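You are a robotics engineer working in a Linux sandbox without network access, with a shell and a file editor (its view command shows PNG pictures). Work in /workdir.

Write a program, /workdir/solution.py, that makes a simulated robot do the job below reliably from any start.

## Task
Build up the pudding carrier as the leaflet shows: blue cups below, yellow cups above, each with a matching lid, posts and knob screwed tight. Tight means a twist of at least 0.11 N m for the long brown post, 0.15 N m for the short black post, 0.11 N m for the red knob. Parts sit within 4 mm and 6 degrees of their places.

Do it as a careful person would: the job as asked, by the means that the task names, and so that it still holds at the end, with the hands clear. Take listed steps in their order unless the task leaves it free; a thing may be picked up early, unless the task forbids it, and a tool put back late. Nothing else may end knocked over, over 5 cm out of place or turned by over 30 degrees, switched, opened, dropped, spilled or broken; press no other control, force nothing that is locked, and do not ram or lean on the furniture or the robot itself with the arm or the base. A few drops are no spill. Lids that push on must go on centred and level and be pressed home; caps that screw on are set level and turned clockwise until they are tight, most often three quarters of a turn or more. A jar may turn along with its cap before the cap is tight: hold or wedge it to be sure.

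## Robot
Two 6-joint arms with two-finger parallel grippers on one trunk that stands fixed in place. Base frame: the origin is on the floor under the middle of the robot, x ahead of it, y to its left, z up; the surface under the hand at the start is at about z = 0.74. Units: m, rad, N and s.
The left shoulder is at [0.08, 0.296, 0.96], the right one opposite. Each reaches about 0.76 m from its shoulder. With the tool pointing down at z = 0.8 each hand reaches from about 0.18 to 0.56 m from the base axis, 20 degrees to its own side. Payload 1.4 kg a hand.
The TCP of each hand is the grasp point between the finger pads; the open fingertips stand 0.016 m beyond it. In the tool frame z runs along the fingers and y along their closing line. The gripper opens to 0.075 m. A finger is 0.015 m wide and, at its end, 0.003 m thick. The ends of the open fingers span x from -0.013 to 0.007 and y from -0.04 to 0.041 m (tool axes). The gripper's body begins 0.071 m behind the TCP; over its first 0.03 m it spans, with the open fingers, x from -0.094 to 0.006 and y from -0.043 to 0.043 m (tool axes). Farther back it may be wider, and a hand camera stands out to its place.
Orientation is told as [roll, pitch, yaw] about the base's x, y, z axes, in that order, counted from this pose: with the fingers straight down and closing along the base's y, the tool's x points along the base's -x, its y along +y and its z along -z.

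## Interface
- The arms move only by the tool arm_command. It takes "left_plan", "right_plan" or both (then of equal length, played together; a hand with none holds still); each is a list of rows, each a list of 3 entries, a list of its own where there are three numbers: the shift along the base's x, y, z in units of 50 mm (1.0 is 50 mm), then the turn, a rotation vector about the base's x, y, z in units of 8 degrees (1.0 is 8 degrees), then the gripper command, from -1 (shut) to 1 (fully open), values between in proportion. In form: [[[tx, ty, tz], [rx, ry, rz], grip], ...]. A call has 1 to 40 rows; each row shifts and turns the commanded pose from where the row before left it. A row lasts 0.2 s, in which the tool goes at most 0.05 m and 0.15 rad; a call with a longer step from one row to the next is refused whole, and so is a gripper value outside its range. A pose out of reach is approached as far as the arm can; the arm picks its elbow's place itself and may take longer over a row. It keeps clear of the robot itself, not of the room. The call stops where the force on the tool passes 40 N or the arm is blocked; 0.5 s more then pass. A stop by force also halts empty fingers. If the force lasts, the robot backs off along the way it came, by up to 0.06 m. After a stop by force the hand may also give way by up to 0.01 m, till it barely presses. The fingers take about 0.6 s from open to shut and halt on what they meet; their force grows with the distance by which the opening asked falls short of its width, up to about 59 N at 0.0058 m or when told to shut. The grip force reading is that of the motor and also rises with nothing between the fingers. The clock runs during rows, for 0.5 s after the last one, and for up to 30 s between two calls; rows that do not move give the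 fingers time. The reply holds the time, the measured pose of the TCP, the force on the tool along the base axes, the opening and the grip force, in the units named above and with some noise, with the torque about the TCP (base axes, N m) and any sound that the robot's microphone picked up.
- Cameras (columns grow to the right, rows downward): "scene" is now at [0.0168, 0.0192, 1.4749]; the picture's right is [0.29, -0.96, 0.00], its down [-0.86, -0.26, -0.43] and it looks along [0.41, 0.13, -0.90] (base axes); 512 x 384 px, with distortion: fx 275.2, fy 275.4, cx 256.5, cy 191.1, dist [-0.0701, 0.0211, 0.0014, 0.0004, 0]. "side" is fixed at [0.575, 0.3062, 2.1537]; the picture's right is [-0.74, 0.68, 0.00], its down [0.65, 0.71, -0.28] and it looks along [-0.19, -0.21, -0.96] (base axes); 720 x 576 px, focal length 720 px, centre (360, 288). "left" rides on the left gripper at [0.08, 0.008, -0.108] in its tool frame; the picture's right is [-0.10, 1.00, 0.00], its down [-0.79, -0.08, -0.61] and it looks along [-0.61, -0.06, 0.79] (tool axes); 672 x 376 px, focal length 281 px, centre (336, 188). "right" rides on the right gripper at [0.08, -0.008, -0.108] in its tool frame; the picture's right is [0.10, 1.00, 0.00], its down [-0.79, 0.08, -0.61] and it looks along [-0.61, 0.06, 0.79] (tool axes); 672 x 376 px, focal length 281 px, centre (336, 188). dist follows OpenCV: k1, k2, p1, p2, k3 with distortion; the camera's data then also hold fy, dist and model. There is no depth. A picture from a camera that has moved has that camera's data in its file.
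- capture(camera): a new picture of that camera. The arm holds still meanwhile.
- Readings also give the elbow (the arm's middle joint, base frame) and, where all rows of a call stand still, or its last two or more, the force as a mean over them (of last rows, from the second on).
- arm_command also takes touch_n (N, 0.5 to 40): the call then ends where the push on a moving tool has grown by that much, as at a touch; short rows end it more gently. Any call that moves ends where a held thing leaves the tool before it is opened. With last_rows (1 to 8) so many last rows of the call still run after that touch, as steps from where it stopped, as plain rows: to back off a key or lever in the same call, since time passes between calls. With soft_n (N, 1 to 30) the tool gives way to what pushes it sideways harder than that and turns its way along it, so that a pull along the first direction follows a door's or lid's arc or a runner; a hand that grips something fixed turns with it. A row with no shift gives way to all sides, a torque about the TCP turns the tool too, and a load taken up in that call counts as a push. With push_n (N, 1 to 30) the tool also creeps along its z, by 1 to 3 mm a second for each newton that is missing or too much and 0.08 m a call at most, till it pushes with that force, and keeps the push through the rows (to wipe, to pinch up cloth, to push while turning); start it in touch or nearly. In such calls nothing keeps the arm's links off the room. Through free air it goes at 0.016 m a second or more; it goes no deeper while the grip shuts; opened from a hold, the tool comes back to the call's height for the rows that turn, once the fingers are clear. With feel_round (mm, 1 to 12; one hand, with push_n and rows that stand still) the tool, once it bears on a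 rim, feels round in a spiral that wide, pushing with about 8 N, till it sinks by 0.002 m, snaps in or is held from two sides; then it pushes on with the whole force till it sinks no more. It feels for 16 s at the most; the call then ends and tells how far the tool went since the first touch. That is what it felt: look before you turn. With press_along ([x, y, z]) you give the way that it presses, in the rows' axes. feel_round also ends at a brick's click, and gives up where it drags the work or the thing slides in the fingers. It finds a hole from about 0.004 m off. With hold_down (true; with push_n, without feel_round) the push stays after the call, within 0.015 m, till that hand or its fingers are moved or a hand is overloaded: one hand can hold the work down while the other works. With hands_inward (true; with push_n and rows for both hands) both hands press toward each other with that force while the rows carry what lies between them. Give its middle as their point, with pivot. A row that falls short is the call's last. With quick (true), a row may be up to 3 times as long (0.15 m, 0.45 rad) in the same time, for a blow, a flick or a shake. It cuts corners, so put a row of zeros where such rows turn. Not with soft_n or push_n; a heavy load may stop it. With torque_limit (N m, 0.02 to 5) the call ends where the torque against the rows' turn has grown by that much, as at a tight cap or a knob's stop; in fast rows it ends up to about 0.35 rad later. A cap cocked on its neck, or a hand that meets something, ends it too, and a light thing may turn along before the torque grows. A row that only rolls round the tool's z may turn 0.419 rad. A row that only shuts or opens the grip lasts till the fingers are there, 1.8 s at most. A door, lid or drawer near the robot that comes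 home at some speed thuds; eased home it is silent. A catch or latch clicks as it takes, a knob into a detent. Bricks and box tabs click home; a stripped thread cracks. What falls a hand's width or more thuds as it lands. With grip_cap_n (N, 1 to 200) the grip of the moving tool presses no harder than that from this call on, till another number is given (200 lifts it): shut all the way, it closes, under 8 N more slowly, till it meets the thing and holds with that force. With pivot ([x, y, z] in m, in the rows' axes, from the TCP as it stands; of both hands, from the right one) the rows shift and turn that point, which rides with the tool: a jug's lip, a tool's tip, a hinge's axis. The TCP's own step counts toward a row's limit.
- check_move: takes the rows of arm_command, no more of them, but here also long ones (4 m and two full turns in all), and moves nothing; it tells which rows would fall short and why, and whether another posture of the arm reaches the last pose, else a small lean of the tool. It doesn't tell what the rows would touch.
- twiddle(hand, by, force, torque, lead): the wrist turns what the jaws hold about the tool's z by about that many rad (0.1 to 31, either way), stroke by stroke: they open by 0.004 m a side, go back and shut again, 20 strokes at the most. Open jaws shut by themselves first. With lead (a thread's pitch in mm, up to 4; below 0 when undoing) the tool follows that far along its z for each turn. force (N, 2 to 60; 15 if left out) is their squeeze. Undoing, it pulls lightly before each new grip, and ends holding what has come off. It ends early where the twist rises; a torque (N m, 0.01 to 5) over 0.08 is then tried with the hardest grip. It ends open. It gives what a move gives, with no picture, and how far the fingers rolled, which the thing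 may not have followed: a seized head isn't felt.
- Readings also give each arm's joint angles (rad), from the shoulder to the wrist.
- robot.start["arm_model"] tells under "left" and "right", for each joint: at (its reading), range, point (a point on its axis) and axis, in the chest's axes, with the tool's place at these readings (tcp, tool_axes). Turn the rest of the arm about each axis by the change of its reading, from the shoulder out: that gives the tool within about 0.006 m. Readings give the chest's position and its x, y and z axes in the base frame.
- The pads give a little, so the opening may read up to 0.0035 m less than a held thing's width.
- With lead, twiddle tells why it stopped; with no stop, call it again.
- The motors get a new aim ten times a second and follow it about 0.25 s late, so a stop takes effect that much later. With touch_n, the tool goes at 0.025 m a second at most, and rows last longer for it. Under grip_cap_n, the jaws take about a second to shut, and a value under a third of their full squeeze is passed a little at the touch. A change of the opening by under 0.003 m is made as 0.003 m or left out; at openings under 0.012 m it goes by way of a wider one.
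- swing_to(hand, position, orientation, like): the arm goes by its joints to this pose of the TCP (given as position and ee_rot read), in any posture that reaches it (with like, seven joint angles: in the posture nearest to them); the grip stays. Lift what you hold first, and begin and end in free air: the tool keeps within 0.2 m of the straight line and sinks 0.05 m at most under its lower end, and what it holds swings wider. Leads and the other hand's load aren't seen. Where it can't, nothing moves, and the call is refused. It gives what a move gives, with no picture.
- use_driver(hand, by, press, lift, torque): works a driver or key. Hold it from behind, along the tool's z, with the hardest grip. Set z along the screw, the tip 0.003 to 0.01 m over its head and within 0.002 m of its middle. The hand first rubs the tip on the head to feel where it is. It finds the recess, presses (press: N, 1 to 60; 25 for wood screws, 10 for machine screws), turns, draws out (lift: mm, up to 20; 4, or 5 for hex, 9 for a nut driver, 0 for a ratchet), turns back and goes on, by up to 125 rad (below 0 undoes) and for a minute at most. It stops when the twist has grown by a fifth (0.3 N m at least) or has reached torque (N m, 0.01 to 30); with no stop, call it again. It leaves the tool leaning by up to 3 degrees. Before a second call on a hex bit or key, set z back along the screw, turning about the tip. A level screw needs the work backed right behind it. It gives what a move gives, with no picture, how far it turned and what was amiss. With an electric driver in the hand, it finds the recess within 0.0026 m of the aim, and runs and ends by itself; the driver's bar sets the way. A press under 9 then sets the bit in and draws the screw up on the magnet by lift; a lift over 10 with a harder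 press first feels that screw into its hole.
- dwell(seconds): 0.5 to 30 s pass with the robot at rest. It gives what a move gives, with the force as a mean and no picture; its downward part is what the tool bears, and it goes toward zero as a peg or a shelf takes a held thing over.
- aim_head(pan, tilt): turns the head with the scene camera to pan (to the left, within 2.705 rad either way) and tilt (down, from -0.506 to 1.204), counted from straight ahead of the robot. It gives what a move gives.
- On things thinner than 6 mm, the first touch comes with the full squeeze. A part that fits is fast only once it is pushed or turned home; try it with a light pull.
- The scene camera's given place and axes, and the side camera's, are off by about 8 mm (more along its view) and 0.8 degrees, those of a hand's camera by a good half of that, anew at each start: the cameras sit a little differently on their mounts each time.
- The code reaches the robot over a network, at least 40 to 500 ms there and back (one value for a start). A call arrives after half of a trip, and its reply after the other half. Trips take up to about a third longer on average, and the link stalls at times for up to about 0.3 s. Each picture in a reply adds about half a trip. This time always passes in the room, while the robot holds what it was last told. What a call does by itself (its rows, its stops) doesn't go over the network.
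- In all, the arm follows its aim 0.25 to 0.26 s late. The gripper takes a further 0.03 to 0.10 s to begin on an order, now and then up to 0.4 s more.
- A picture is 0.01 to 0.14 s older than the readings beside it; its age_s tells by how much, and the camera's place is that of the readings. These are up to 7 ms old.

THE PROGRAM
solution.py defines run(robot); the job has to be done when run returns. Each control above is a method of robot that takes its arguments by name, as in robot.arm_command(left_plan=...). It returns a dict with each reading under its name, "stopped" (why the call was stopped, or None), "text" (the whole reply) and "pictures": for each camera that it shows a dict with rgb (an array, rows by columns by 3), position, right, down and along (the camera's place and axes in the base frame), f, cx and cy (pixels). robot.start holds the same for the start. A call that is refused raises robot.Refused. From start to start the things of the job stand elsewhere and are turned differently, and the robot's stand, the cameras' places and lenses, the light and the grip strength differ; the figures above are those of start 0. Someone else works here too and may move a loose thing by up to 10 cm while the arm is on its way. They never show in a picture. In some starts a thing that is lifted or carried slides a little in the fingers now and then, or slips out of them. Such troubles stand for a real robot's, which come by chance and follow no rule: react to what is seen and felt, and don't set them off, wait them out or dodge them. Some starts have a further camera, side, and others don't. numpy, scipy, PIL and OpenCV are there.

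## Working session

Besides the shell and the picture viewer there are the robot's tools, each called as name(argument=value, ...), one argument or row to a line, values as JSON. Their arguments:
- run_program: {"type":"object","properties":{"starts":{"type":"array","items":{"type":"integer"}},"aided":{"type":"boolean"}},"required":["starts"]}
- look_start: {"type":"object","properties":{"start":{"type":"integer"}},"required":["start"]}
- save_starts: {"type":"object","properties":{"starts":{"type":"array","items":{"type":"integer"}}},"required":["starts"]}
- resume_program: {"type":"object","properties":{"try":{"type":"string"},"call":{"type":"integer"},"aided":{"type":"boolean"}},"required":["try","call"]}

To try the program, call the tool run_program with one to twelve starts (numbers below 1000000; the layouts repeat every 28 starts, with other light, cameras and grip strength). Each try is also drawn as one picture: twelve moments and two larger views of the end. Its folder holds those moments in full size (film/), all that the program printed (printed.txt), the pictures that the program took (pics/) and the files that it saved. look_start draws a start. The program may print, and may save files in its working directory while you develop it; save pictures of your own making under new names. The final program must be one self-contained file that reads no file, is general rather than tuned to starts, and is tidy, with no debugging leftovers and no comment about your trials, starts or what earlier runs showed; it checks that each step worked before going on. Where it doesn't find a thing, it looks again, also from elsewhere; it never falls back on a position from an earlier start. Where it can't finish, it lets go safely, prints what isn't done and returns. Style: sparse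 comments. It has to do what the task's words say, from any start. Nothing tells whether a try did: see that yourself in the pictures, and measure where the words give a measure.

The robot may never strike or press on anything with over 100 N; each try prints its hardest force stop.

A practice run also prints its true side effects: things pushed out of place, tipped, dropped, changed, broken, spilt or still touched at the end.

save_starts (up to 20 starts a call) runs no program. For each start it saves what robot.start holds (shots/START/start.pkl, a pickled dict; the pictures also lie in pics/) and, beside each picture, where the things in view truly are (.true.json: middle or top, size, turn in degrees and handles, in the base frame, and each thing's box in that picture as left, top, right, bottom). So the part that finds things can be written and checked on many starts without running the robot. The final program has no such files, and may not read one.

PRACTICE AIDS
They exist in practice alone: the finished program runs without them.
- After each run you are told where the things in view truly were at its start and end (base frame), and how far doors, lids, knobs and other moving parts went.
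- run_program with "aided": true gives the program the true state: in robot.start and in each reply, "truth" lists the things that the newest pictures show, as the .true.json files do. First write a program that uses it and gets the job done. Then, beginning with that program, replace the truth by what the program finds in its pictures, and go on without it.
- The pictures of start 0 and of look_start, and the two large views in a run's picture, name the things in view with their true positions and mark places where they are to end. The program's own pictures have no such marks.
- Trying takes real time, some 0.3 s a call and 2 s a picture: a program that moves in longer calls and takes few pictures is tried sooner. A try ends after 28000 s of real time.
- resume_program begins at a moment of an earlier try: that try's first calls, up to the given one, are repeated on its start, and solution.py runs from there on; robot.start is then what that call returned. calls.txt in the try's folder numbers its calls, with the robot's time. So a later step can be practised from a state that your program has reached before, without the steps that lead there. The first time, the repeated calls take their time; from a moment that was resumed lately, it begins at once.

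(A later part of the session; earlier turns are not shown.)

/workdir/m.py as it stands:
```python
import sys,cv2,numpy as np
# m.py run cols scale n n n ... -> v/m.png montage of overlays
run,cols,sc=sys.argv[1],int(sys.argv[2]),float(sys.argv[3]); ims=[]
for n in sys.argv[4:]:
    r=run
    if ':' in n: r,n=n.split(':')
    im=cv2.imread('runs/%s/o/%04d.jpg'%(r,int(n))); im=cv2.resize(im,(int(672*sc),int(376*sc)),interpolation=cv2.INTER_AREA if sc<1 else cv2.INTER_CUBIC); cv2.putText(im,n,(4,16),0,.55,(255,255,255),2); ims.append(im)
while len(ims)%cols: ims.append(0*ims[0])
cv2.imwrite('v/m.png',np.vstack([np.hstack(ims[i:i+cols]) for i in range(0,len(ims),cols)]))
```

run_program(
  starts=[281,282,284,285,288,302,299,301,305,306,307,289],
  aided=true,
)

```text
start 281: the program ran to its end; ended at 1893 s after 1101 calls; force stops 0; side effects: none; picture: runs/031_start281/film.png
truly, at the start (base frame, m): upper tier middle [0.576, -0.191, 0.764], turned 158.0 degrees; blue pudding cup middle [0.667, 0.029, 0.775], turned 176.0 degrees; blue cup lid middle [0.53, 0.404, 0.767], turned -47.0 degrees; blue pudding cup middle [0.494, 0.298, 0.775], turned 155.0 degrees; blue cup lid middle [0.409, 0.2, 0.767], turned -90.0 degrees; blue pudding cup middle [0.354, 0.022, 0.775], turned 38.0 degrees; blue cup lid middle [0.409, -0.187, 0.767], turned -90.0 degrees; yellow pudding cup middle [0.633, 0.338, 0.775], turned 178.0 degrees; yellow cup lid middle [0.409, 0.287, 0.767], turned -90.0 degrees; yellow pudding cup middle [0.664, 0.447, 0.769], turned 158.0 degrees; yellow cup lid middle [0.594, 0.212, 0.767], turned -81.0 degrees; yellow pudding cup middle [0.687, 0.236, 0.769], turned 135.0 degrees; yellow cup lid middle [0.355,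 -0.277, 0.767], turned -68.0 degrees; long brown post middle [0.686, 0.122, 0.753], turned 0.0 degrees; short black post middle [0.352, 0.11, 0.766], turned -13.0 degrees; red knob middle [0.426, -0.248, 0.767], turned 87.0 degrees
truly, at the end (base frame, m): upper tier middle [0.53, 0.05, 0.849], turned 150.0 degrees; blue pudding cup middle [0.475, 0.051, 0.788], turned -4.0 degrees; blue cup lid middle [0.559, 0.004, 0.816], turned -126.0 degrees; blue pudding cup middle [0.559, 0.004, 0.788], turned -112.0 degrees; blue cup lid middle [0.557, 0.096, 0.816], turned -8.0 degrees; blue pudding cup middle [0.556, 0.097, 0.788], turned 21.0 degrees; blue cup lid middle [0.475, 0.052, 0.816], turned 25.0 degrees; yellow pudding cup middle [0.557, 0.095, 0.863], turned 167.0 degrees; yellow cup lid middle [0.558, 0.006, 0.891], turned -45.0 degrees; yellow pudding cup middle [0.558, 0.004, 0.863], turned 100.0 degrees; yellow cup lid middle [0.477, 0.05, 0.891], turned -25.0 degrees; yellow pudding cup middle [0.477, 0.05, 0.863], turned 106.0 degrees; yellow cup lid middle [0.558, 0.096, 0.891], turned -45.0 degrees; long brown post middle [0.53, 0.05, 0.819], turned -121.0 degrees; short black post middle [0.53, 0.05, 0.897], turned 100.0 degrees; red knob middle [0.53, 0.05, 0.936], turned -175.0 degrees
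Setback: the long post can't be gripped where it lies
Setback: the left arm stopped: stopped in row 5 (left hand): the held thing left the tool; the commanded pose is now the measured one
Setback: the blue cup has gone from its place
Setback: the blue cup can't be gripped where it lies
Setback: the blue cup has gone from its place
Setback: the blue cup has gone from its place
The pudding carrier is built.

start 282: the program ran to its end; ended at 1750 s after 969 calls; force stops 0; side effects: none; picture: runs/031_start282/film.png
truly, at the start (base frame, m): upper tier middle [0.589, -0.258, 0.764], turned 12.0 degrees; blue pudding cup middle [0.712, 0.03, 0.767], turned 88.0 degrees; blue cup lid middle [0.501, 0.392, 0.762], turned 13.0 degrees; blue pudding cup middle [0.517, 0.238, 0.775], turned 83.0 degrees; blue cup lid middle [0.361, 0.13, 0.767], turned 64.0 degrees; blue pudding cup middle [0.383, -0.16, 0.775], turned 67.0 degrees; blue cup lid middle [0.376, -0.246, 0.767], turned 93.0 degrees; yellow pudding cup middle [0.629, 0.237, 0.775], turned 99.0 degrees; yellow cup lid middle [0.409, 0.237, 0.767], turned -90.0 degrees; yellow pudding cup middle [0.603, 0.342, 0.775], turned -59.0 degrees; yellow cup lid middle [0.338, 0.323, 0.762], turned -160.0 degrees; yellow pudding cup middle [0.46, 0.144, 0.775], turned 2.0 degrees; yellow cup lid middle [0.35, -0.377, 0.767], turned -149.0 degrees; long brown post middle [0.389, 0.06, 0.806], turned -90.0 degrees; short black post middle [0.405, -0.029, 0.766], turned -22.0 degrees; red knob middle [0.372, -0.086, 0.767], turned 0.0 degrees
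truly, at the end (base frame, m): upper tier middle [0.528, 0.001, 0.849], turned 28.0 degrees; blue pudding cup middle [0.474, 0.003, 0.788], turned 108.0 degrees; blue cup lid middle [0.474, 0.003, 0.816], turned -112.0 degrees; blue pudding cup middle [0.553, -0.046, 0.788], turned 117.0 degrees; blue cup lid middle [0.553, -0.045, 0.816], turned -26.0 degrees; blue pudding cup middle [0.554, 0.048, 0.788], turned 22.0 degrees; blue cup lid middle [0.555, 0.047, 0.816], turned 127.0 degrees; yellow pudding cup middle [0.475, 0.002, 0.863], turned 33.0 degrees; yellow cup lid middle [0.553, -0.043, 0.891], turned -36.0 degrees; yellow pudding cup middle [0.553, -0.045, 0.863], turned -80.0 degrees; yellow cup lid middle [0.475, 0.002, 0.891], turned 129.0 degrees; yellow pudding cup middle [0.556, 0.045, 0.863], turned -25.0 degrees; yellow cup lid middle [0.556, 0.044, 0.891], turned -39.0 degrees; long brown post middle [0.528, 0.002, 0.819], turned -110.0 degrees; short black post middle [0.528, 0.002, 0.897], turned -171.0 degrees; red knob middle [0.528, 0.002, 0.936], turned 14.0 degrees
The pudding carrier is built.

start 284: the program ran to its end; ended at 1660 s after 985 calls; force stops 0; side effects: none; picture: runs/031_start284/film.png
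truly, at the start (base frame, m): upper tier middle [0.519, -0.285, 0.764], turned -90.0 degrees; blue pudding cup middle [0.603, 0.152, 0.775], turned -120.0 degrees; blue cup lid middle [0.479, 0.342, 0.762], turned 174.0 degrees; blue pudding cup middle [0.437, 0.195, 0.775], turned -166.0 degrees; blue cup lid middle [0.287, 0.135, 0.762], turned 6.0 degrees; blue pudding cup middle [0.311, -0.178, 0.775], turned -169.0 degrees; blue cup lid middle [0.289, -0.257, 0.763], turned 81.0 degrees; yellow pudding cup middle [0.56, 0.244, 0.775], turned -166.0 degrees; yellow cup lid middle [0.325, 0.005, 0.767], turned -121.0 degrees; yellow pudding cup middle [0.582, 0.374, 0.767], turned 6.0 degrees; yellow cup lid middle [0.359, 0.274, 0.767], turned -90.0 degrees; yellow pudding cup middle [0.449, 0.106, 0.775], turned -125.0 degrees; yellow cup lid middle [0.3, -0.348, 0.767], turned 94.0 degrees; long brown post middle [0.645, -0.062, 0.757], turned 169.0 degrees; short black post middle [0.281, 0.189, 0.758], turned -130.0 degrees; red knob middle [0.339, -0.11, 0.767], turned -90.0 degrees
truly, at the end (base frame, m): upper tier middle [0.479, -0.051, 0.849], turned 32.0 degrees; blue pudding cup middle [0.425, -0.052, 0.788], turned -164.0 degrees; blue cup lid middle [0.509, -0.095, 0.816], turned 87.0 degrees; blue pudding cup middle [0.508, -0.096, 0.788], turned -166.0 degrees; blue cup lid middle [0.506, -0.004, 0.816], turned -153.0 degrees; blue pudding cup middle [0.506, -0.004, 0.788], turned 126.0 degrees; blue cup lid middle [0.426, -0.052, 0.816], turned 169.0 degrees; yellow pudding cup middle [0.505, -0.004, 0.863], turned -159.0 degrees; yellow cup lid middle [0.505, -0.097, 0.891], turned -55.0 degrees; yellow pudding cup middle [0.425, -0.054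, 0.863], turned -151.0 degrees; yellow cup lid middle [0.424, -0.055, 0.891], turned -59.0 degrees; yellow pudding cup middle [0.506, -0.097, 0.863], turned -118.0 degrees; yellow cup lid middle [0.505, -0.003, 0.891], turned 67.0 degrees; long brown post middle [0.479, -0.051, 0.819], turned 29.0 degrees; short black post middle [0.479, -0.051, 0.897], turned 34.0 degrees; red knob middle [0.479, -0.051, 0.936], turned -13.0 degrees
Setback: the long post can't be got into the right grip
The pudding carrier is built.

start 285: the program ran to its end; ended at 1947 s after 903 calls; force stops 0; side effects: none; picture: runs/031_start285/film.png
truly, at the start (base frame, m): upper tier middle [0.569, -0.235, 0.764], turned -90.0 degrees; blue pudding cup middle [0.636, 0.144, 0.775], turned -86.0 degrees; blue cup lid middle [0.511, 0.371, 0.767], turned 144.0 degrees; blue pudding cup middle [0.507, 0.252, 0.775], turned -120.0 degrees; blue cup lid middle [0.409, 0.15, 0.767], turned -90.0 degrees; blue pudding cup middle [0.409, -0.15, 0.775], turned -90.0 degrees; blue cup lid middle [0.362, -0.256, 0.767], turned 3.0 degrees; yellow pudding cup middle [0.589, 0.235, 0.775], turned -99.0 degrees; yellow cup lid middle [0.362, 0.241, 0.767], turned -56.0 degrees; yellow pudding cup middle [0.657, 0.341, 0.775], turned -21.0 degrees; yellow cup lid middle [0.353, 0.332, 0.767], turned 62.0 degrees; yellow pudding cup middle [0.509, 0.15, 0.775], turned -90.0 degrees; yellow cup lid middle [0.466, -0.379, 0.767], turned 120.0 degrees; long brown post middle [0.32, 0.058, 0.753], turned 174.0 degrees; short black post middle [0.694, 0.078, 0.758], turned 56.0 degrees; red knob middle [0.379, -0.078, 0.767], turned 90.0 degrees
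truly, at the end (base frame, m): upper tier middle [0.528, 0.0, 0.849], turned -89.0 degrees; blue pudding cup middle [0.475, -0.001, 0.788], turned -101.0 degrees; blue cup lid middle [0.556, 0.047, 0.816], turned -166.0 degrees; blue pudding cup middle [0.555, -0.046, 0.788], turned 179.0 degrees; blue cup lid middle [0.475, -0.002, 0.816], turned -22.0 degrees; blue pudding cup middle [0.555, 0.047, 0.788], turned -171.0 degrees; blue cup lid middle [0.556, -0.045, 0.816], turned -58.0 degrees; yellow pudding cup middle [0.554, -0.046, 0.863], turned -162.0 degrees; yellow cup lid middle [0.555, 0.045, 0.891], turned 4.0 degrees; yellow pudding cup middle [0.475, -0.002, 0.863], turned -56.0 degrees; yellow cup lid middle [0.474, -0.003, 0.891], turned -33.0 degrees; yellow pudding cup middle [0.555, 0.047, 0.863], turned -54.0 degrees; yellow cup lid middle [0.554, -0.046, 0.891], turned -120.0 degrees; long brown post middle [0.528, 0.0, 0.819], turned 77.0 degrees; short black post middle [0.528, 0.0, 0.897], turned -71.0 degrees; red knob middle [0.528, 0.0, 0.936], turned 68.0 degrees
The pudding carrier is built.

start 288: the program ran to its end; ended at 1844 s after 918 calls; force stops 0; side effects: none; picture: runs/031_start288/film.png
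truly, at the start (base frame, m): upper tier middle [0.519, -0.391, 0.764], turned 19.0 degrees; blue pudding cup middle [0.559, 0.05, 0.775], turned -90.0 degrees; blue cup lid middle [0.455, 0.21, 0.767], turned 75.0 degrees; blue pudding cup middle [0.475, 0.123, 0.775], turned -10.0 degrees; blue cup lid middle [0.337, 0.05, 0.767], turned -61.0 degrees; blue pudding cup middle [0.359, -0.25, 0.775], turned -90.0 degrees; blue cup lid middle [0.334, -0.325, 0.767], turned 70.0 degrees; yellow pudding cup middle [0.559, 0.137, 0.775], turned -90.0 degrees; yellow cup lid middle [0.338, 0.148, 0.767], turned -114.0 degrees; yellow pudding cup middle [0.564, 0.26, 0.775], turned -173.0 degrees; yellow cup lid middle [0.334, 0.244, 0.767], turned 12.0 degrees; yellow pudding cup middle [0.417, 0.047, 0.775], turned -6.0 degrees; yellow cup lid middle [0.287, -0.439, 0.762], turned -93.0 degrees; long brown post middle [0.613, -0.009, 0.767], turned -81.0 degrees; short black post middle [0.338, -0.134, 0.766], turned -166.0 degrees; red knob middle [0.304, -0.186, 0.767], turned -179.0 degrees
truly, at the end (base frame, m): upper tier middle [0.478, -0.099, 0.849], turned 32.0 degrees; blue pudding cup middle [0.424, -0.099, 0.788], turned -114.0 degrees; blue cup lid middle [0.506, -0.055, 0.816], turned 124.0 degrees; blue pudding cup middle [0.506, -0.054, 0.788], turned -150.0 degrees; blue cup lid middle [0.506, -0.145, 0.816], turned 105.0 degrees; blue pudding cup middle [0.506, -0.146, 0.788], turned 106.0 degrees; blue cup lid middle [0.423, -0.098, 0.816], turned 175.0 degrees; yellow pudding cup middle [0.425, -0.1, 0.863], turned -168.0 degrees; yellow cup lid middle [0.503, -0.053, 0.891], turned -97.0 degrees; yellow pudding cup middle [0.503, -0.053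, 0.863], turned 174.0 degrees; yellow cup lid middle [0.507, -0.146, 0.891], turned -24.0 degrees; yellow pudding cup middle [0.506, -0.146, 0.863], turned -63.0 degrees; yellow cup lid middle [0.425, -0.1, 0.891], turned 24.0 degrees; long brown post middle [0.478, -0.1, 0.819], turned 137.0 degrees; short black post middle [0.478, -0.1, 0.897], turned -145.0 degrees; red knob middle [0.478, -0.1, 0.936], turned 134.0 degrees
Setback: the right arm stopped: stopped in row 4 (right hand): the held thing left the tool; the commanded pose is now the measured one
Setback: the right arm stopped: stopped in row 1 (right hand): the held thing left the tool; the commanded pose is now the measured one
Setback: the yellow lid has slipped from the fingers
The pudding carrier is built.

start 302: the program ran to its end; ended at 1668 s after 903 calls; force stops 0; side effects: none; picture: runs/031_start302/film.png
truly, at the start (base frame, m): upper tier middle [0.569, -0.335, 0.764], turned -90.0 degrees; blue pudding cup middle [0.567, 0.058, 0.775], turned 54.0 degrees; blue cup lid middle [0.495, 0.221, 0.767], turned 119.0 degrees; blue pudding cup middle [0.384, -0.071, 0.775], turned 57.0 degrees; blue cup lid middle [0.424, 0.044, 0.767], turned 125.0 degrees; blue pudding cup middle [0.409, -0.25, 0.775], turned -90.0 degrees; blue cup lid middle [0.375, -0.411, 0.767], turned 29.0 degrees; yellow pudding cup middle [0.609, 0.137, 0.775], turned -90.0 degrees; yellow cup lid middle [0.393, 0.187, 0.767], turned -34.0 degrees; yellow pudding cup middle [0.685, 0.232, 0.769], turned 76.0 degrees; yellow cup lid middle [0.386, 0.291, 0.762], turned -81.0 degrees; yellow pudding cup middle [0.71, -0.047, 0.767], turned -92.0 degrees; yellow cup lid middle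 [0.412, -0.492, 0.762], turned 82.0 degrees; long brown post middle [0.457, -0.315, 0.767], turned -11.0 degrees; short black post middle [0.495, 0.024, 0.766], turned -30.0 degrees; red knob middle [0.4, -0.185, 0.767], turned 137.0 degrees
truly, at the end (base frame, m): upper tier middle [0.528, -0.1, 0.849], turned -92.0 degrees; blue pudding cup middle [0.475, -0.1, 0.788], turned 78.0 degrees; blue cup lid middle [0.556, -0.145, 0.816], turned 90.0 degrees; blue pudding cup middle [0.556, -0.146, 0.788], turned 66.0 degrees; blue cup lid middle [0.475, -0.101, 0.816], turned 39.0 degrees; blue pudding cup middle [0.556, -0.055, 0.788], turned -131.0 degrees; blue cup lid middle [0.556, -0.056, 0.816], turned 173.0 degrees; yellow pudding cup middle [0.553, -0.146, 0.863], turned -116.0 degrees; yellow cup lid middle [0.559, -0.056, 0.891], turned -66.0 degrees; yellow pudding cup middle [0.476, -0.099, 0.863], turned 29.0 degrees; yellow cup lid middle [0.477, -0.1, 0.891], turned 146.0 degrees; yellow pudding cup middle [0.558, -0.055, 0.863], turned -88.0 degrees; yellow cup lid middle [0.554, -0.145, 0.891], turned -168.0 degrees; long brown post middle [0.529, -0.1, 0.819], turned -62.0 degrees; short black post middle [0.529, -0.1, 0.897], turned 79.0 degrees; red knob middle [0.529, -0.1, 0.936], turned -163.0 degrees
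The pudding carrier is built.

start 299: the program ran to its end; ended at 1903 s after 882 calls; force stops 0; side effects: none; picture: runs/031_start299/film.png
truly, at the start (base frame, m): upper tier middle [0.525, -0.361, 0.764], turned -67.0 degrees; blue pudding cup middle [0.559, 0.1, 0.775], turned -90.0 degrees; blue cup lid middle [0.526, 0.299, 0.767], turned -29.0 degrees; blue pudding cup middle [0.431, 0.191, 0.775], turned -149.0 degrees; blue cup lid middle [0.325, 0.102, 0.767], turned -17.0 degrees; blue pudding cup middle [0.359, -0.2, 0.775], turned -90.0 degrees; blue cup lid middle [0.363, -0.276, 0.767], turned 4.0 degrees; yellow pudding cup middle [0.659, 0.206, 0.767], turned -96.0 degrees; yellow cup lid middle [0.325, 0.235, 0.767], turned 50.0 degrees; yellow pudding cup middle [0.611, 0.316, 0.775], turned -101.0 degrees; yellow cup lid middle [0.357, 0.341, 0.762], turned 58.0 degrees; yellow pudding cup middle [0.332, 0.013, 0.775], turned -178.0 degrees; yellow cup lid middle [0.317, -0.354, 0.767], turned 170.0 degrees; long brown post middle [0.345, -0.101, 0.767], turned 98.0 degrees; short black post middle [0.47, 0.108, 0.766], turned 93.0 degrees; red knob middle [0.278, -0.171, 0.756], turned -80.0 degrees
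truly, at the end (base frame, m): upper tier middle [0.478, -0.05, 0.849], turned -89.0 degrees; blue pudding cup middle [0.425, -0.05, 0.788], turned 13.0 degrees; blue cup lid middle [0.505, -0.098, 0.816], turned 51.0 degrees; blue pudding cup middle [0.506, -0.097, 0.788], turned -134.0 degrees; blue cup lid middle [0.507, -0.004, 0.816], turned 38.0 degrees; blue pudding cup middle [0.507, -0.003, 0.788], turned 22.0 degrees; blue cup lid middle [0.424, -0.05, 0.816], turned 89.0 degrees; yellow pudding cup middle [0.426, -0.051, 0.863], turned -146.0 degrees; yellow cup lid middle [0.506, -0.099, 0.891], turned 94.0 degrees; yellow pudding cup middle [0.504, -0.004, 0.863], turned -120.0 degrees; yellow cup lid middle [0.425, -0.052, 0.891], turned -73.0 degrees; yellow pudding cup middle [0.505, -0.098, 0.863], turned -157.0 degrees; yellow cup lid middle [0.505, -0.004, 0.891], turned -74.0 degrees; long brown post middle [0.479, -0.05, 0.819], turned -143.0 degrees; short black post middle [0.479, -0.05, 0.897], turned -115.0 degrees; red knob middle [0.479, -0.05, 0.936], turned 38.0 degrees
Setback: the left arm stopped: stopped in row 13 (left hand): the held thing left the tool; the commanded pose is now the measured one
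The pudding carrier is built.

start 301: the program ran to its end; ended at 1789 s after 935 calls; force stops 0; side effects: none; picture: runs/031_start301/film.png
truly, at the start (base frame, m): upper tier middle [0.536, -0.213, 0.764], turned -15.0 degrees; blue pudding cup middle [0.559, 0.2, 0.775], turned -90.0 degrees; blue cup lid middle [0.398, 0.405, 0.767], turned -121.0 degrees; blue pudding cup middle [0.393, 0.295, 0.775], turned 85.0 degrees; blue cup lid middle [0.379, 0.212, 0.767], turned 92.0 degrees; blue pudding cup middle [0.302, -0.098, 0.775], turned -59.0 degrees; blue cup lid middle [0.359, -0.187, 0.767], turned -90.0 degrees; yellow pudding cup middle [0.637, 0.422, 0.769], turned -84.0 degrees; yellow cup lid middle [0.302, 0.283, 0.767], turned 22.0 degrees; yellow pudding cup middle [0.609, 0.301, 0.775], turned 18.0 degrees; yellow cup lid middle [0.315, 0.401, 0.767], turned -170.0 degrees; yellow pudding cup middle [0.479, 0.245, 0.775], turned -171.0 degrees; yellow cup lid middle [0.352, -0.314, 0.767], turned 129.0 degrees; long brown post middle [0.334, 0.137, 0.767], turned -146.0 degrees; short black post middle [0.612, 0.135, 0.764], turned -51.0 degrees; red knob middle [0.3, 0.016, 0.767], turned 48.0 degrees
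truly, at the end (base frame, m): upper tier middle [0.479, 0.051, 0.849], turned 30.0 degrees; blue pudding cup middle [0.425, 0.05, 0.788], turned -46.0 degrees; blue cup lid middle [0.505, 0.095, 0.816], turned -87.0 degrees; blue pudding cup middle [0.507, 0.004, 0.788], turned 139.0 degrees; blue cup lid middle [0.506, 0.005, 0.816], turned 156.0 degrees; blue pudding cup middle [0.506, 0.096, 0.788], turned -5.0 degrees; blue cup lid middle [0.424, 0.051, 0.816], turned -151.0 degrees; yellow pudding cup middle [0.426, 0.051, 0.863], turned -119.0 degrees; yellow cup lid middle [0.426, 0.051, 0.891], turned -59.0 degrees; yellow pudding cup middle [0.506, 0.006, 0.863], turned -3.0 degrees; yellow cup lid middle [0.507, 0.095, 0.891], turned 104.0 degrees; yellow pudding cup middle [0.507, 0.096, 0.863], turned -73.0 degrees; yellow cup lid middle [0.506, 0.007, 0.891], turned 87.0 degrees; long brown post middle [0.479, 0.051, 0.819], turned 150.0 degrees; short black post middle [0.479, 0.051, 0.897], turned 128.0 degrees; red knob middle [0.479, 0.051, 0.936], turned -36.0 degrees
Setback: the tier doesn't sit in its place
The pudding carrier is built.

start 305: the program ran to its end; ended at 1535 s after 855 calls; force stops 0; side effects: none; picture: runs/031_start305/film.png
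truly, at the start (base frame, m): upper tier middle [0.427, -0.218, 0.764], turned -116.0 degrees; blue pudding cup middle [0.508, 0.141, 0.775], turned -172.0 degrees; blue cup lid middle [0.337, 0.352, 0.767], turned -105.0 degrees; blue pudding cup middle [0.561, 0.006, 0.767], turned 92.0 degrees; blue cup lid middle [0.259, 0.15, 0.767], turned -90.0 degrees; blue pudding cup middle [0.24, -0.397, 0.769], turned -127.0 degrees; blue cup lid middle [0.259, -0.237, 0.767], turned -90.0 degrees; yellow pudding cup middle [0.503, 0.221, 0.775], turned 179.0 degrees; yellow cup lid middle [0.259, 0.237, 0.767], turned -90.0 degrees; yellow pudding cup middle [0.466, 0.351, 0.775], turned -58.0 degrees; yellow cup lid middle [0.238, 0.365, 0.767], turned 76.0 degrees; yellow pudding cup middle [0.181, -0.132, 0.769], turned -2.0 degrees; yellow cup lid middle [0.368, -0.391, 0.762], turned -11.0 degrees; long brown post middle [0.235, 0.085, 0.767], turned -90.0 degrees; short black post middle [0.239, 0.0, 0.792], turned -90.0 degrees; red knob middle [0.202, -0.049, 0.767], turned -105.0 degrees
truly, at the end (base frame, m): upper tier middle [0.379, 0.001, 0.849], turned 151.0 degrees; blue pudding cup middle [0.408, 0.047, 0.788], turned 142.0 degrees; blue cup lid middle [0.409, 0.046, 0.816], turned -140.0 degrees; blue pudding cup middle [0.325, 0.0, 0.788], turned 24.0 degrees; blue cup lid middle [0.405, -0.045, 0.816], turned -13.0 degrees; blue pudding cup middle [0.405, -0.046, 0.788], turned -86.0 degrees; blue cup lid middle [0.324, -0.001, 0.816], turned -30.0 degrees; yellow pudding cup middle [0.406, 0.046, 0.863], turned 100.0 degrees; yellow cup lid middle [0.407, 0.047, 0.891], turned -176.0 degrees; yellow pudding cup middle [0.407, -0.046, 0.863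], turned -147.0 degrees; yellow cup lid middle [0.406, -0.047, 0.891], turned -58.0 degrees; yellow pudding cup middle [0.327, -0.001, 0.863], turned 149.0 degrees; yellow cup lid middle [0.327, -0.002, 0.891], turned 76.0 degrees; long brown post middle [0.379, 0.001, 0.819], turned -154.0 degrees; short black post middle [0.379, 0.001, 0.897], turned -55.0 degrees; red knob middle [0.379, 0.001, 0.936], turned 165.0 degrees
Setback: the short post has gone from its place
Setback: the right arm stopped: stopped in row 11 (right hand): the held thing left the tool; the commanded pose is now the measured one
The pudding carrier is built.

start 306: the program ran to its end; ended at 1547 s after 836 calls; force stops 0; side effects: none; picture: runs/031_start306/film.png
truly, at the start (base frame, m): upper tier middle [0.515, -0.168, 0.764], turned -170.0 degrees; blue pudding cup middle [0.531, 0.198, 0.775], turned -45.0 degrees; blue cup lid middle [0.487, 0.416, 0.767], turned -111.0 degrees; blue pudding cup middle [0.504, 0.322, 0.775], turned -153.0 degrees; blue cup lid middle [0.419, 0.196, 0.767], turned -136.0 degrees; blue pudding cup middle [0.323, -0.347, 0.769], turned -29.0 degrees; blue cup lid middle [0.303, -0.15, 0.767], turned -6.0 degrees; yellow pudding cup middle [0.606, 0.287, 0.775], turned -15.0 degrees; yellow cup lid middle [0.316, 0.302, 0.767], turned -43.0 degrees; yellow pudding cup middle [0.595, 0.397, 0.775], turned 128.0 degrees; yellow cup lid middle [0.356, 0.392, 0.767], turned 122.0 degrees; yellow pudding cup middle [0.636, 0.093, 0.769], turned -100.0 degrees; yellow cup lid middle [0.469, -0.34, 0.762], turned 37.0 degrees; long brown post middle [0.341, -0.058, 0.767], turned 35.0 degrees; short black post middle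 [0.287, 0.118, 0.759], turned -139.0 degrees; red knob middle [0.319, 0.048, 0.767], turned 122.0 degrees
truly, at the end (base frame, m): upper tier middle [0.478, 0.05, 0.849], turned 150.0 degrees; blue pudding cup middle [0.506, 0.097, 0.788], turned -56.0 degrees; blue cup lid middle [0.506, 0.097, 0.816], turned -56.0 degrees; blue pudding cup middle [0.506, 0.004, 0.788], turned 141.0 degrees; blue cup lid middle [0.507, 0.005, 0.816], turned -62.0 degrees; blue pudding cup middle [0.425, 0.052, 0.788], turned 164.0 degrees; blue cup lid middle [0.425, 0.052, 0.816], turned 143.0 degrees; yellow pudding cup middle [0.504, 0.004, 0.863], turned -46.0 degrees; yellow cup lid middle [0.505, 0.003, 0.891], turned -134.0 degrees; yellow pudding cup middle [0.506, 0.095, 0.863], turned 123.0 degrees; yellow cup lid middle [0.506, 0.095, 0.891], turned 112.0 degrees; yellow pudding cup middle [0.425, 0.05, 0.863], turned -96.0 degrees; yellow cup lid middle [0.426, 0.051, 0.891], turned -174.0 degrees; long brown post middle [0.479, 0.05, 0.819], turned -114.0 degrees; short black post middle [0.479, 0.05, 0.897], turned -174.0 degrees; red knob middle [0.479, 0.05, 0.936], turned -179.0 degrees
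The pudding carrier is built.

start 307: the program ran to its end; ended at 1734 s after 825 calls; force stops 0; side effects: none; picture: runs/031_start307/film.png
truly, at the start (base frame, m): upper tier middle [0.469, -0.235, 0.764], turned -90.0 degrees; blue pudding cup middle [0.586, -0.008, 0.769], turned 119.0 degrees; blue cup lid middle [0.457, 0.315, 0.767], turned 174.0 degrees; blue pudding cup middle [0.409, 0.237, 0.775], turned -90.0 degrees; blue cup lid middle [0.309, 0.15, 0.767], turned -90.0 degrees; blue pudding cup middle [0.332, -0.162, 0.775], turned 105.0 degrees; blue cup lid middle [0.275, -0.243, 0.767], turned -162.0 degrees; yellow pudding cup middle [0.485, 0.176, 0.775], turned 86.0 degrees; yellow cup lid middle [0.309, 0.237, 0.767], turned -90.0 degrees; yellow pudding cup middle [0.543, 0.324, 0.775], turned -59.0 degrees; yellow cup lid middle [0.32, 0.361, 0.767], turned -80.0 degrees; yellow pudding cup middle [0.584, 0.21, 0.769], turned -115.0 degrees; yellow cup lid middle [0.307, -0.357, 0.767], turned -103.0 degrees; long brown post middle [0.404, 0.154, 0.767], turned -56.0 degrees; short black post middle [0.289, 0.0, 0.792], turned -90.0 degrees; red knob middle [0.293, -0.078, 0.767], turned 179.0 degrees
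truly, at the end (base frame, m): upper tier middle [0.429, 0.0, 0.849], turned -88.0 degrees; blue pudding cup middle [0.374, 0.001, 0.788], turned 168.0 degrees; blue cup lid middle [0.458, -0.048, 0.816], turned 179.0 degrees; blue pudding cup middle [0.458, -0.047, 0.788], turned -25.0 degrees; blue cup lid middle [0.456, 0.046, 0.816], turned 0.0 degrees; blue pudding cup middle [0.456, 0.046, 0.788], turned -165.0 degrees; blue cup lid middle [0.375, 0.001, 0.816], turned -102.0 degrees; yellow pudding cup middle [0.457, -0.046, 0.863], turned 124.0 degrees; yellow cup lid middle [0.377, -0.003, 0.891], turned -174.0 degrees; yellow pudding cup middle [0.455, 0.047, 0.863], turned -138.0 degrees; yellow cup lid middle [0.457, -0.047, 0.891], turned -75.0 degrees; yellow pudding cup middle [0.376, -0.002, 0.863], turned -144.0 degrees; yellow cup lid middle [0.455, 0.047, 0.891], turned 28.0 degrees; long brown post middle [0.429, 0.0, 0.819], turned 157.0 degrees; short black post middle [0.429, 0.0, 0.897], turned -159.0 degrees; red knob middle [0.429, 0.0, 0.936], turned 114.0 degrees
Setback: the grip missed the yellow cup
The pudding carrier is built.

start 289: the program ran to its end; ended at 1564 s after 832 calls; force stops 0; side effects: none; picture: runs/031_start289/film.png
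truly, at the start (base frame, m): upper tier middle [0.525, -0.409, 0.764], turned 119.0 degrees; blue pudding cup middle [0.566, 0.136, 0.775], turned 136.0 degrees; blue cup lid middle [0.435, 0.243, 0.767], turned 176.0 degrees; blue pudding cup middle [0.459, 0.137, 0.775], turned -90.0 degrees; blue cup lid middle [0.317, -0.022, 0.767], turned 1.0 degrees; blue pudding cup middle [0.442, -0.237, 0.775], turned 156.0 degrees; blue cup lid middle [0.346, -0.335, 0.767], turned -79.0 degrees; yellow pudding cup middle [0.527, 0.253, 0.775], turned 90.0 degrees; yellow cup lid middle [0.316, 0.126, 0.767], turned 41.0 degrees; yellow pudding cup middle [0.636, 0.233, 0.769], turned -126.0 degrees; yellow cup lid middle [0.287, 0.273, 0.762], turned -13.0 degrees; yellow pudding cup middle [0.466, 0.06, 0.775], turned 103.0 degrees; yellow cup lid middle [0.312, -0.438, 0.767], turned 176.0 degrees; long brown post middle [0.332, -0.089, 0.767], turned 153.0 degrees; short black post middle [0.362, -0.154, 0.766], turned 36.0 degrees; red knob middle [0.303, -0.162, 0.767], turned 163.0 degrees
truly, at the end (base frame, m): upper tier middle [0.479, -0.1, 0.849], turned 153.0 degrees; blue pudding cup middle [0.426, -0.103, 0.788], turned 66.0 degrees; blue cup lid middle [0.427, -0.103, 0.816], turned -143.0 degrees; blue pudding cup middle [0.507, -0.147, 0.788], turned -59.0 degrees; blue cup lid middle [0.507, -0.053, 0.816], turned -109.0 degrees; blue pudding cup middle [0.506, -0.053, 0.788], turned -163.0 degrees; blue cup lid middle [0.508, -0.147, 0.816], turned -119.0 degrees; yellow pudding cup middle [0.508, -0.146, 0.863], turned 117.0 degrees; yellow cup lid middle [0.51, -0.147, 0.891], turned -78.0 degrees; yellow pudding cup middle [0.427, -0.102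, 0.863], turned -176.0 degrees; yellow cup lid middle [0.428, -0.101, 0.891], turned -120.0 degrees; yellow pudding cup middle [0.505, -0.053, 0.863], turned 130.0 degrees; yellow cup lid middle [0.506, -0.052, 0.891], turned -36.0 degrees; long brown post middle [0.479, -0.1, 0.819], turned -147.0 degrees; short black post middle [0.479, -0.1, 0.897], turned -169.0 degrees; red knob middle [0.479, -0.1, 0.936], turned -118.0 degrees
The pudding carrier is built.
```

```bash
cd /workdir; grep -v "stroke\|in hand\| own \|checkpoint" runs/031_start284/dev.txt | head -50 | cut -c1-200; echo; grep -v "stroke\|in hand\| own \|checkpoint" runs/031_start281/dev.txt | head -70 | cut -c1-200
```

```text
42|74 take long post right [ 0.643 -0.067  0.756] cost 8.38 tilt 102.12 tool 40.09 [ 0.396 -0.247  0.768]
50|95   closed 23.80 left [-0.109 -0.694 -0.586]
57|104   down [-1.75  -0.378 -0.184]
61|107 take long post right [ 0.388 -0.195  0.762] cost 8.31 tilt 94.21 tool 45.80 [ 0.396 -0.247  0.768]
68|118   closed 24.00 left [-0.558 -0.464 -0.188]
75|124   down [-0.9 -0.8 -2.1]
79|128 take long post right [ 0.394 -0.195  0.763] cost 7.99 tilt 93.76 tool 46.24 [ 0.396 -0.247  0.768]
86|138   closed 24.00 left [0.172 1.128 0.056]
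93|144   down [-2.3  0.2 -1.7]
97|148 take long post right [ 0.393 -0.194  0.763] cost 8.06 tilt 93.80 tool 46.20 [ 0.396 -0.247  0.768]
104|158   closed 24.00 left [ 0.672 -0.16   0.205]
111|164   down [-1.063 -0.096 -1.576]
115|168 take long post right [ 0.394 -0.194  0.763] cost 7.79 tilt 93.68 tool 3.68 [ 0.396 -0.247  0.768]
122|179   closed 24.00 left [ 0.733 -0.712  0.296]
129|184   down [-0.6  1.2 -3. ]
133|188 SETBACK the long post can't be got into the right grip
133|188 take long post right [ 0.395 -0.193  0.762] cost 7.72 tilt 91.00 tool 1.00 [ 0.396 -0.143  0.768]
141|198   closed 24.00 left [0.977 0.098 0.763]
148|211   down [ 0.392  1.241 -1.767]
152|215 take long post right [ 0.396 -0.195  0.763] cost 2.29 tilt 89.75 tool 19.75 [ 0.476 -0.053  0.767]
159|223   closed 24.00 left [ 0.357  0.441 -0.667]
170|237   over [0.189 0.094 0.074] [0.6 0.4 0.3 3.6 8.5 5.6] turn [-0.2 -0.3 19.8]
171|239   slid [1.1 0.1 3.6] turn [-0.1 -0.6 19.8]
173|239   on stud 3.54 [0.9 0.  3.6] 0.00 [ 0.8  0.4  0.3  5.5 10.7  6. ]
177|243   set long post True 0.81 [1.  3.7 0.7 0. ] [ 1.  -0.1  3.7]
177|243 screw long post right 150.00 5.00
338|529 take blue cup right [0.437 0.192 0.775] cost 0.28 tilt 0.21 tool 40.20 [ 0.505 -0.101  0.767]
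345|540   closed 54.20 left [-0.81   0.512  0.173]
352|552   over [ 0.728  0.083 -1.184]
353|554   down [ 0.171  0.157 -0.229]
357|557   set blue cup True 0.80 [ 1.  -0.5  0.2  0. ] [ 0.021  0.959 -0.46 ]
357|557 take blue cup right [ 0.307 -0.179  0.775] cost 0.09 tilt 0.28 tool 19.73 [ 0.504 -0.007  0.767]
363|567   closed 54.20 left [0.849 1.051 0.786]
372|580   over [ 0.295 -0.639  0.186]
373|581   down [0.064 0.821 0.504]
377|585   set blue cup True 0.78 [ 0.7 -0.6  0.2  0. ] [ 0.232  0.681 -0.565]
377|585 take blue cup left [0.603 0.147 0.775] cost 0.16 tilt 0.21 tool 30.11 [ 0.423 -0.054  0.767]
385|599   closed 54.20 left [0.866 0.443 1.021]
393|611   over [-0.642  0.365  0.53 ]
394|612   down [ 0.61   1.315 -0.345]
398|616   set blue cup True 0.75 [ 1.  -0.4  0.4  0. ] [ 0.978  0.114 -0.392]
398|616 take blue lid left [0.48  0.339 0.762] cost 0.84 tilt 33.07 tool 16.94 [ 0.505 -0.1    0.803]
408|632   closed 15.10 left [-0.685 -0.595  0.529]
417|646   over [ 0.15  -0.423 -0.59 ]
418|648   down [-0.688  0.92   0.869]
422|651   set blue lid True 0.79 [0.5 0.7 1.1 0. ] [-0.099  0.508  0.703]
422|651 take blue lid right [0.286 0.134 0.761] cost 0.68 tilt 32.79 tool 19.00 [ 0.503 -0.007  0.803]
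432|671   closed 15.20 left [-0.098 -0.496  0.533]
438|680   over [ 0.599  0.419 -0.373]
439|682   down [0.125 0.202 0.308]

62|131 SETBACK the long post can't be gripped where it lies
62|131 take long post left [0.678 0.117 0.752] cost 13.14 tilt 90.98 tool 29.46 [0.535 0.242 0.768]
72|162   closed 16.80 left [-4.6  0.3 -3.3]
80|171   down [ 4.7 -1.6  7.1]
84|175 take long post right [0.517 0.193 0.767] cost 8.31 tilt 90.24 tool 47.06 [ 0.398 -0.075  0.754]
95|199   closed 23.60 left [-0.166 -0.492 -1.122]
103|211   down [-1.3  2.8  2.5]
107|215 take long post left [ 0.397 -0.073  0.806] cost 0.08 tilt 0.12 tool 19.88 [0.521 0.049 0.767]
115|228   closed 24.00 left [-0.478  0.675  1.225]
127|239   over [-0.674  0.438 -0.422] [0.7 0.5 0.7 4.4 7.7 2.7] turn [  0.7   0.7 170.1]
128|240   slid [ 1.9 -1.5  2.3] turn [ -0.6   0.7 169.9]
129|240   on stud 2.26 [ 1.653 -1.191  1.544] 0.00 [ 0.8  0.5  0.7  6.4 11.   3.3]
133|244   set long post True 0.78 [2.3 0.2 1.8 0. ] [ 1.868 -1.422  0.185]
133|244 screw long post left 135.00 30.00
292|511 take blue cup left [0.345 0.023 0.775] cost 0.29 tilt 0.21 tool 39.79 [0.549 0.097 0.767]
299|522   closed 54.00 left [-0.173 -0.258  0.422]
305|529   over [ 0.524  0.087 -1.541]
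306|531   down [ 0.762 -0.616 -0.062]
310|535   set blue cup True 0.73 [ 1.6 -0.6  1.   0. ] [-0.639 -1.481 -0.643]
310|535 take blue cup left [0.488 0.298 0.775] cost 3.62 tilt 0.38 tool 39.98 [0.548 0.003 0.767]
320|551   closed 54.40 left [-1.216  0.112  0.665]
323|559 SETBACK the left arm stopped: stopped in row 5 (left hand): the held thing left the tool; the commanded pose is now the measured one
338|579 take blue cup left [0.472 0.297 0.775] cost 3.61 tilt 0.09 tool 40.00 [0.548 0.002 0.767]
346|590   closed 54.00 left [0.08  0.055 0.994]
353|609   over [ 0.221  0.486 -1.024]
355|612   down [1.995 0.571 1.006]
359|615   set blue cup True 0.82 [ 2.6 -0.2  1.2  0. ] [ 2.6 -0.1 -0.2]
359|615 take blue cup right [0.659 0.027 0.774] cost 7.77 tilt 0.15 tool 60.14 [ 0.378 -0.055  0.754]
363|633 take blue cup left [0.697 0.05  0.774] cost 10.60 tilt 0.41 tool 62.00 [ 0.378 -0.055  0.754]
366|648 SETBACK the blue cup has gone from its place
371|659 inspect [('long post', 0, 0, [0.3, -0.4, 0.2, 0.0]), ('blue cup', 0, 0, [0.3, -0.3, 0.1, 0.0]), ('blue cup', 0, 0, [2.2, -0.5, 0.1, 0.0])]
371|659 take blue cup right [0.66  0.027 0.775] cost 7.75 tilt 0.30 tool 61.29 [ 0.378 -0.055  0.754]
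375|676 SETBACK the blue cup can't be gripped where it lies
381|691 inspect [('long post', 0, 0, [0.2, -0.4, 0.2, 0.0]), ('blue cup', 0, 0, [0.3, -0.3, 0.1, 0.0]), ('blue cup', 0, 0, [2.2, -0.4, 0.1, 0.0])]
381|691 take blue cup right [0.659 0.026 0.775] cost 7.55 tilt 0.31 tool 58.50 [ 0.378 -0.055  0.754]
384|701 take blue cup left [0.685 0.04  0.774] cost 8.58 tilt 0.67 tool 62.17 [ 0.378 -0.055  0.754]
387|715 SETBACK the blue cup has gone from its place
392|726 inspect [('long post', 0, 0, [0.2, -0.4, 0.2, 0.0]), ('blue cup', 0, 0, [0.4, -0.3, 0.2, 0.0]), ('blue cup', 0, 0, [2.3, -0.4, 0.1, 0.0])]
392|726 take blue cup right [0.659 0.027 0.775] cost 7.51 tilt 0.31 tool 58.09 [ 0.378 -0.055  0.754]
395|736 take blue cup left [0.695 0.044 0.774] cost 10.26 tilt 0.65 tool 61.68 [ 0.378 -0.055  0.754]
399|750 SETBACK the blue cup has gone from its place
404|761 inspect [('long post', 0, 0, [0.2, -0.4, 0.3, 0.0]), ('blue cup', 0, 0, [0.4, -0.3, 0.2, 0.0]), ('blue cup', 0, 0, [2.4, -0.4, 0.2, 0.0])]
404|761 take blue cup right [0.66  0.027 0.775] cost 7.45 tilt 0.32 tool 57.83 [ 0.378 -0.055  0.754]
412|777   closed 54.00 left [-1.316  1.027 -0.59 ]
419|786   down [1.722 1.176 0.041]
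423|790 take blue cup left [ 0.38  -0.054  0.775] cost 0.07 tilt 0.17 tool 0.17 [0.468 0.049 0.767]
430|803   closed 54.00 left [ 1.218 -0.374  0.295]
437|814   over [-0.57  -0.227  0.418]
438|815   down [-0.982  1.812 -0.26 ]
442|819   set blue cup True 0.70 [ 2.3 -0.6  0.6  0. ] [-0.7  2.2 -0.6]
442|819 take blue lid left [0.526 0.404 0.767] cost 0.81 tilt 0.15 tool 39.85 [0.551 0.002 0.803]
449|836   closed 15.20 left [-0.293  0.483 -0.865]
458|851   over [ 0.786 -0.014  1.565]
460|854   down [ 2.8 -2.5  4.6]
466|860   over [ 0.193  0.205 -1.603]
467|862   down [ 0.088 -1.428  1.334]
471|866   set blue lid True 0.87 [0.1 0.2 2.  0. ] [ 0.065 -0.131  0.18 ]
471|866 take blue lid left [0.402 0.199 0.767] cost 0.66 tilt 0.44 tool 19.56 [0.549 0.094 0.803]
478|882   closed 14.80 left [ 0.374 -0.372  1.021]
485|892   over [ 0.089 -0.238 -0.005]
486|893   down [ 1.029 -0.649 -0.423]
490|896   set blue lid True 0.85 [ 1.8 -1.3  0.8  0. ] [ 1.353 -1.246 -1.283]
490|896 take blue lid right [ 0.398 -0.189  0.768] cost 0.57 tilt 0.73 tool 19.29 [0.466 0.049 0.802]
498|912   closed 14.80 left [-0.174 -0.151  0.051]
509|924   over [-1.  -1.  -2.7]
510|926   down [0.7 2.  0.1]
514|929   set blue lid True 0.80 [ 1.5 -0.6  1.1  0. ] [ 0.955  1.209 -0.626]
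520|944 inspect [('long post', 0, 0, [0.2, -0.4, 0.2, 0.0]), ('blue cup', 0, 3, [1.9, -0.5, 0.1, 0.0]), ('blue cup', 0, 9, [0.6, -0.3, 0.3, 0.0]), ('blue cup', 0, 16, [2.2, -0.4, 0.1, 0.0]), ('blue li
520|944 take tier right [ 0.566 -0.194  0.764] cost 0.78 tilt 0.25 tool 40.13 [0.521 0.047 0.839]
527|953   closed 24.80 left [ 0.814 -0.602  0.36 ]
```

```bash
cd /workdir && ls runs/031_start281/o | awk '$1>"0358" && $1<"0412"' | tr '\n' ' '; python m.py 031_start281 2 1 363 366 375 384 395 408
```

```text
0359.jpg 0363.jpg 0366.jpg 0368.jpg 0371.jpg 0373.jpg 0375.jpg 0378.jpg 0381.jpg 0384.jpg 0387.jpg 0389.jpg 0392.jpg 0395.jpg 0399.jpg 0401.jpg 0404.jpg 0406.jpg 0408.jpg 
```

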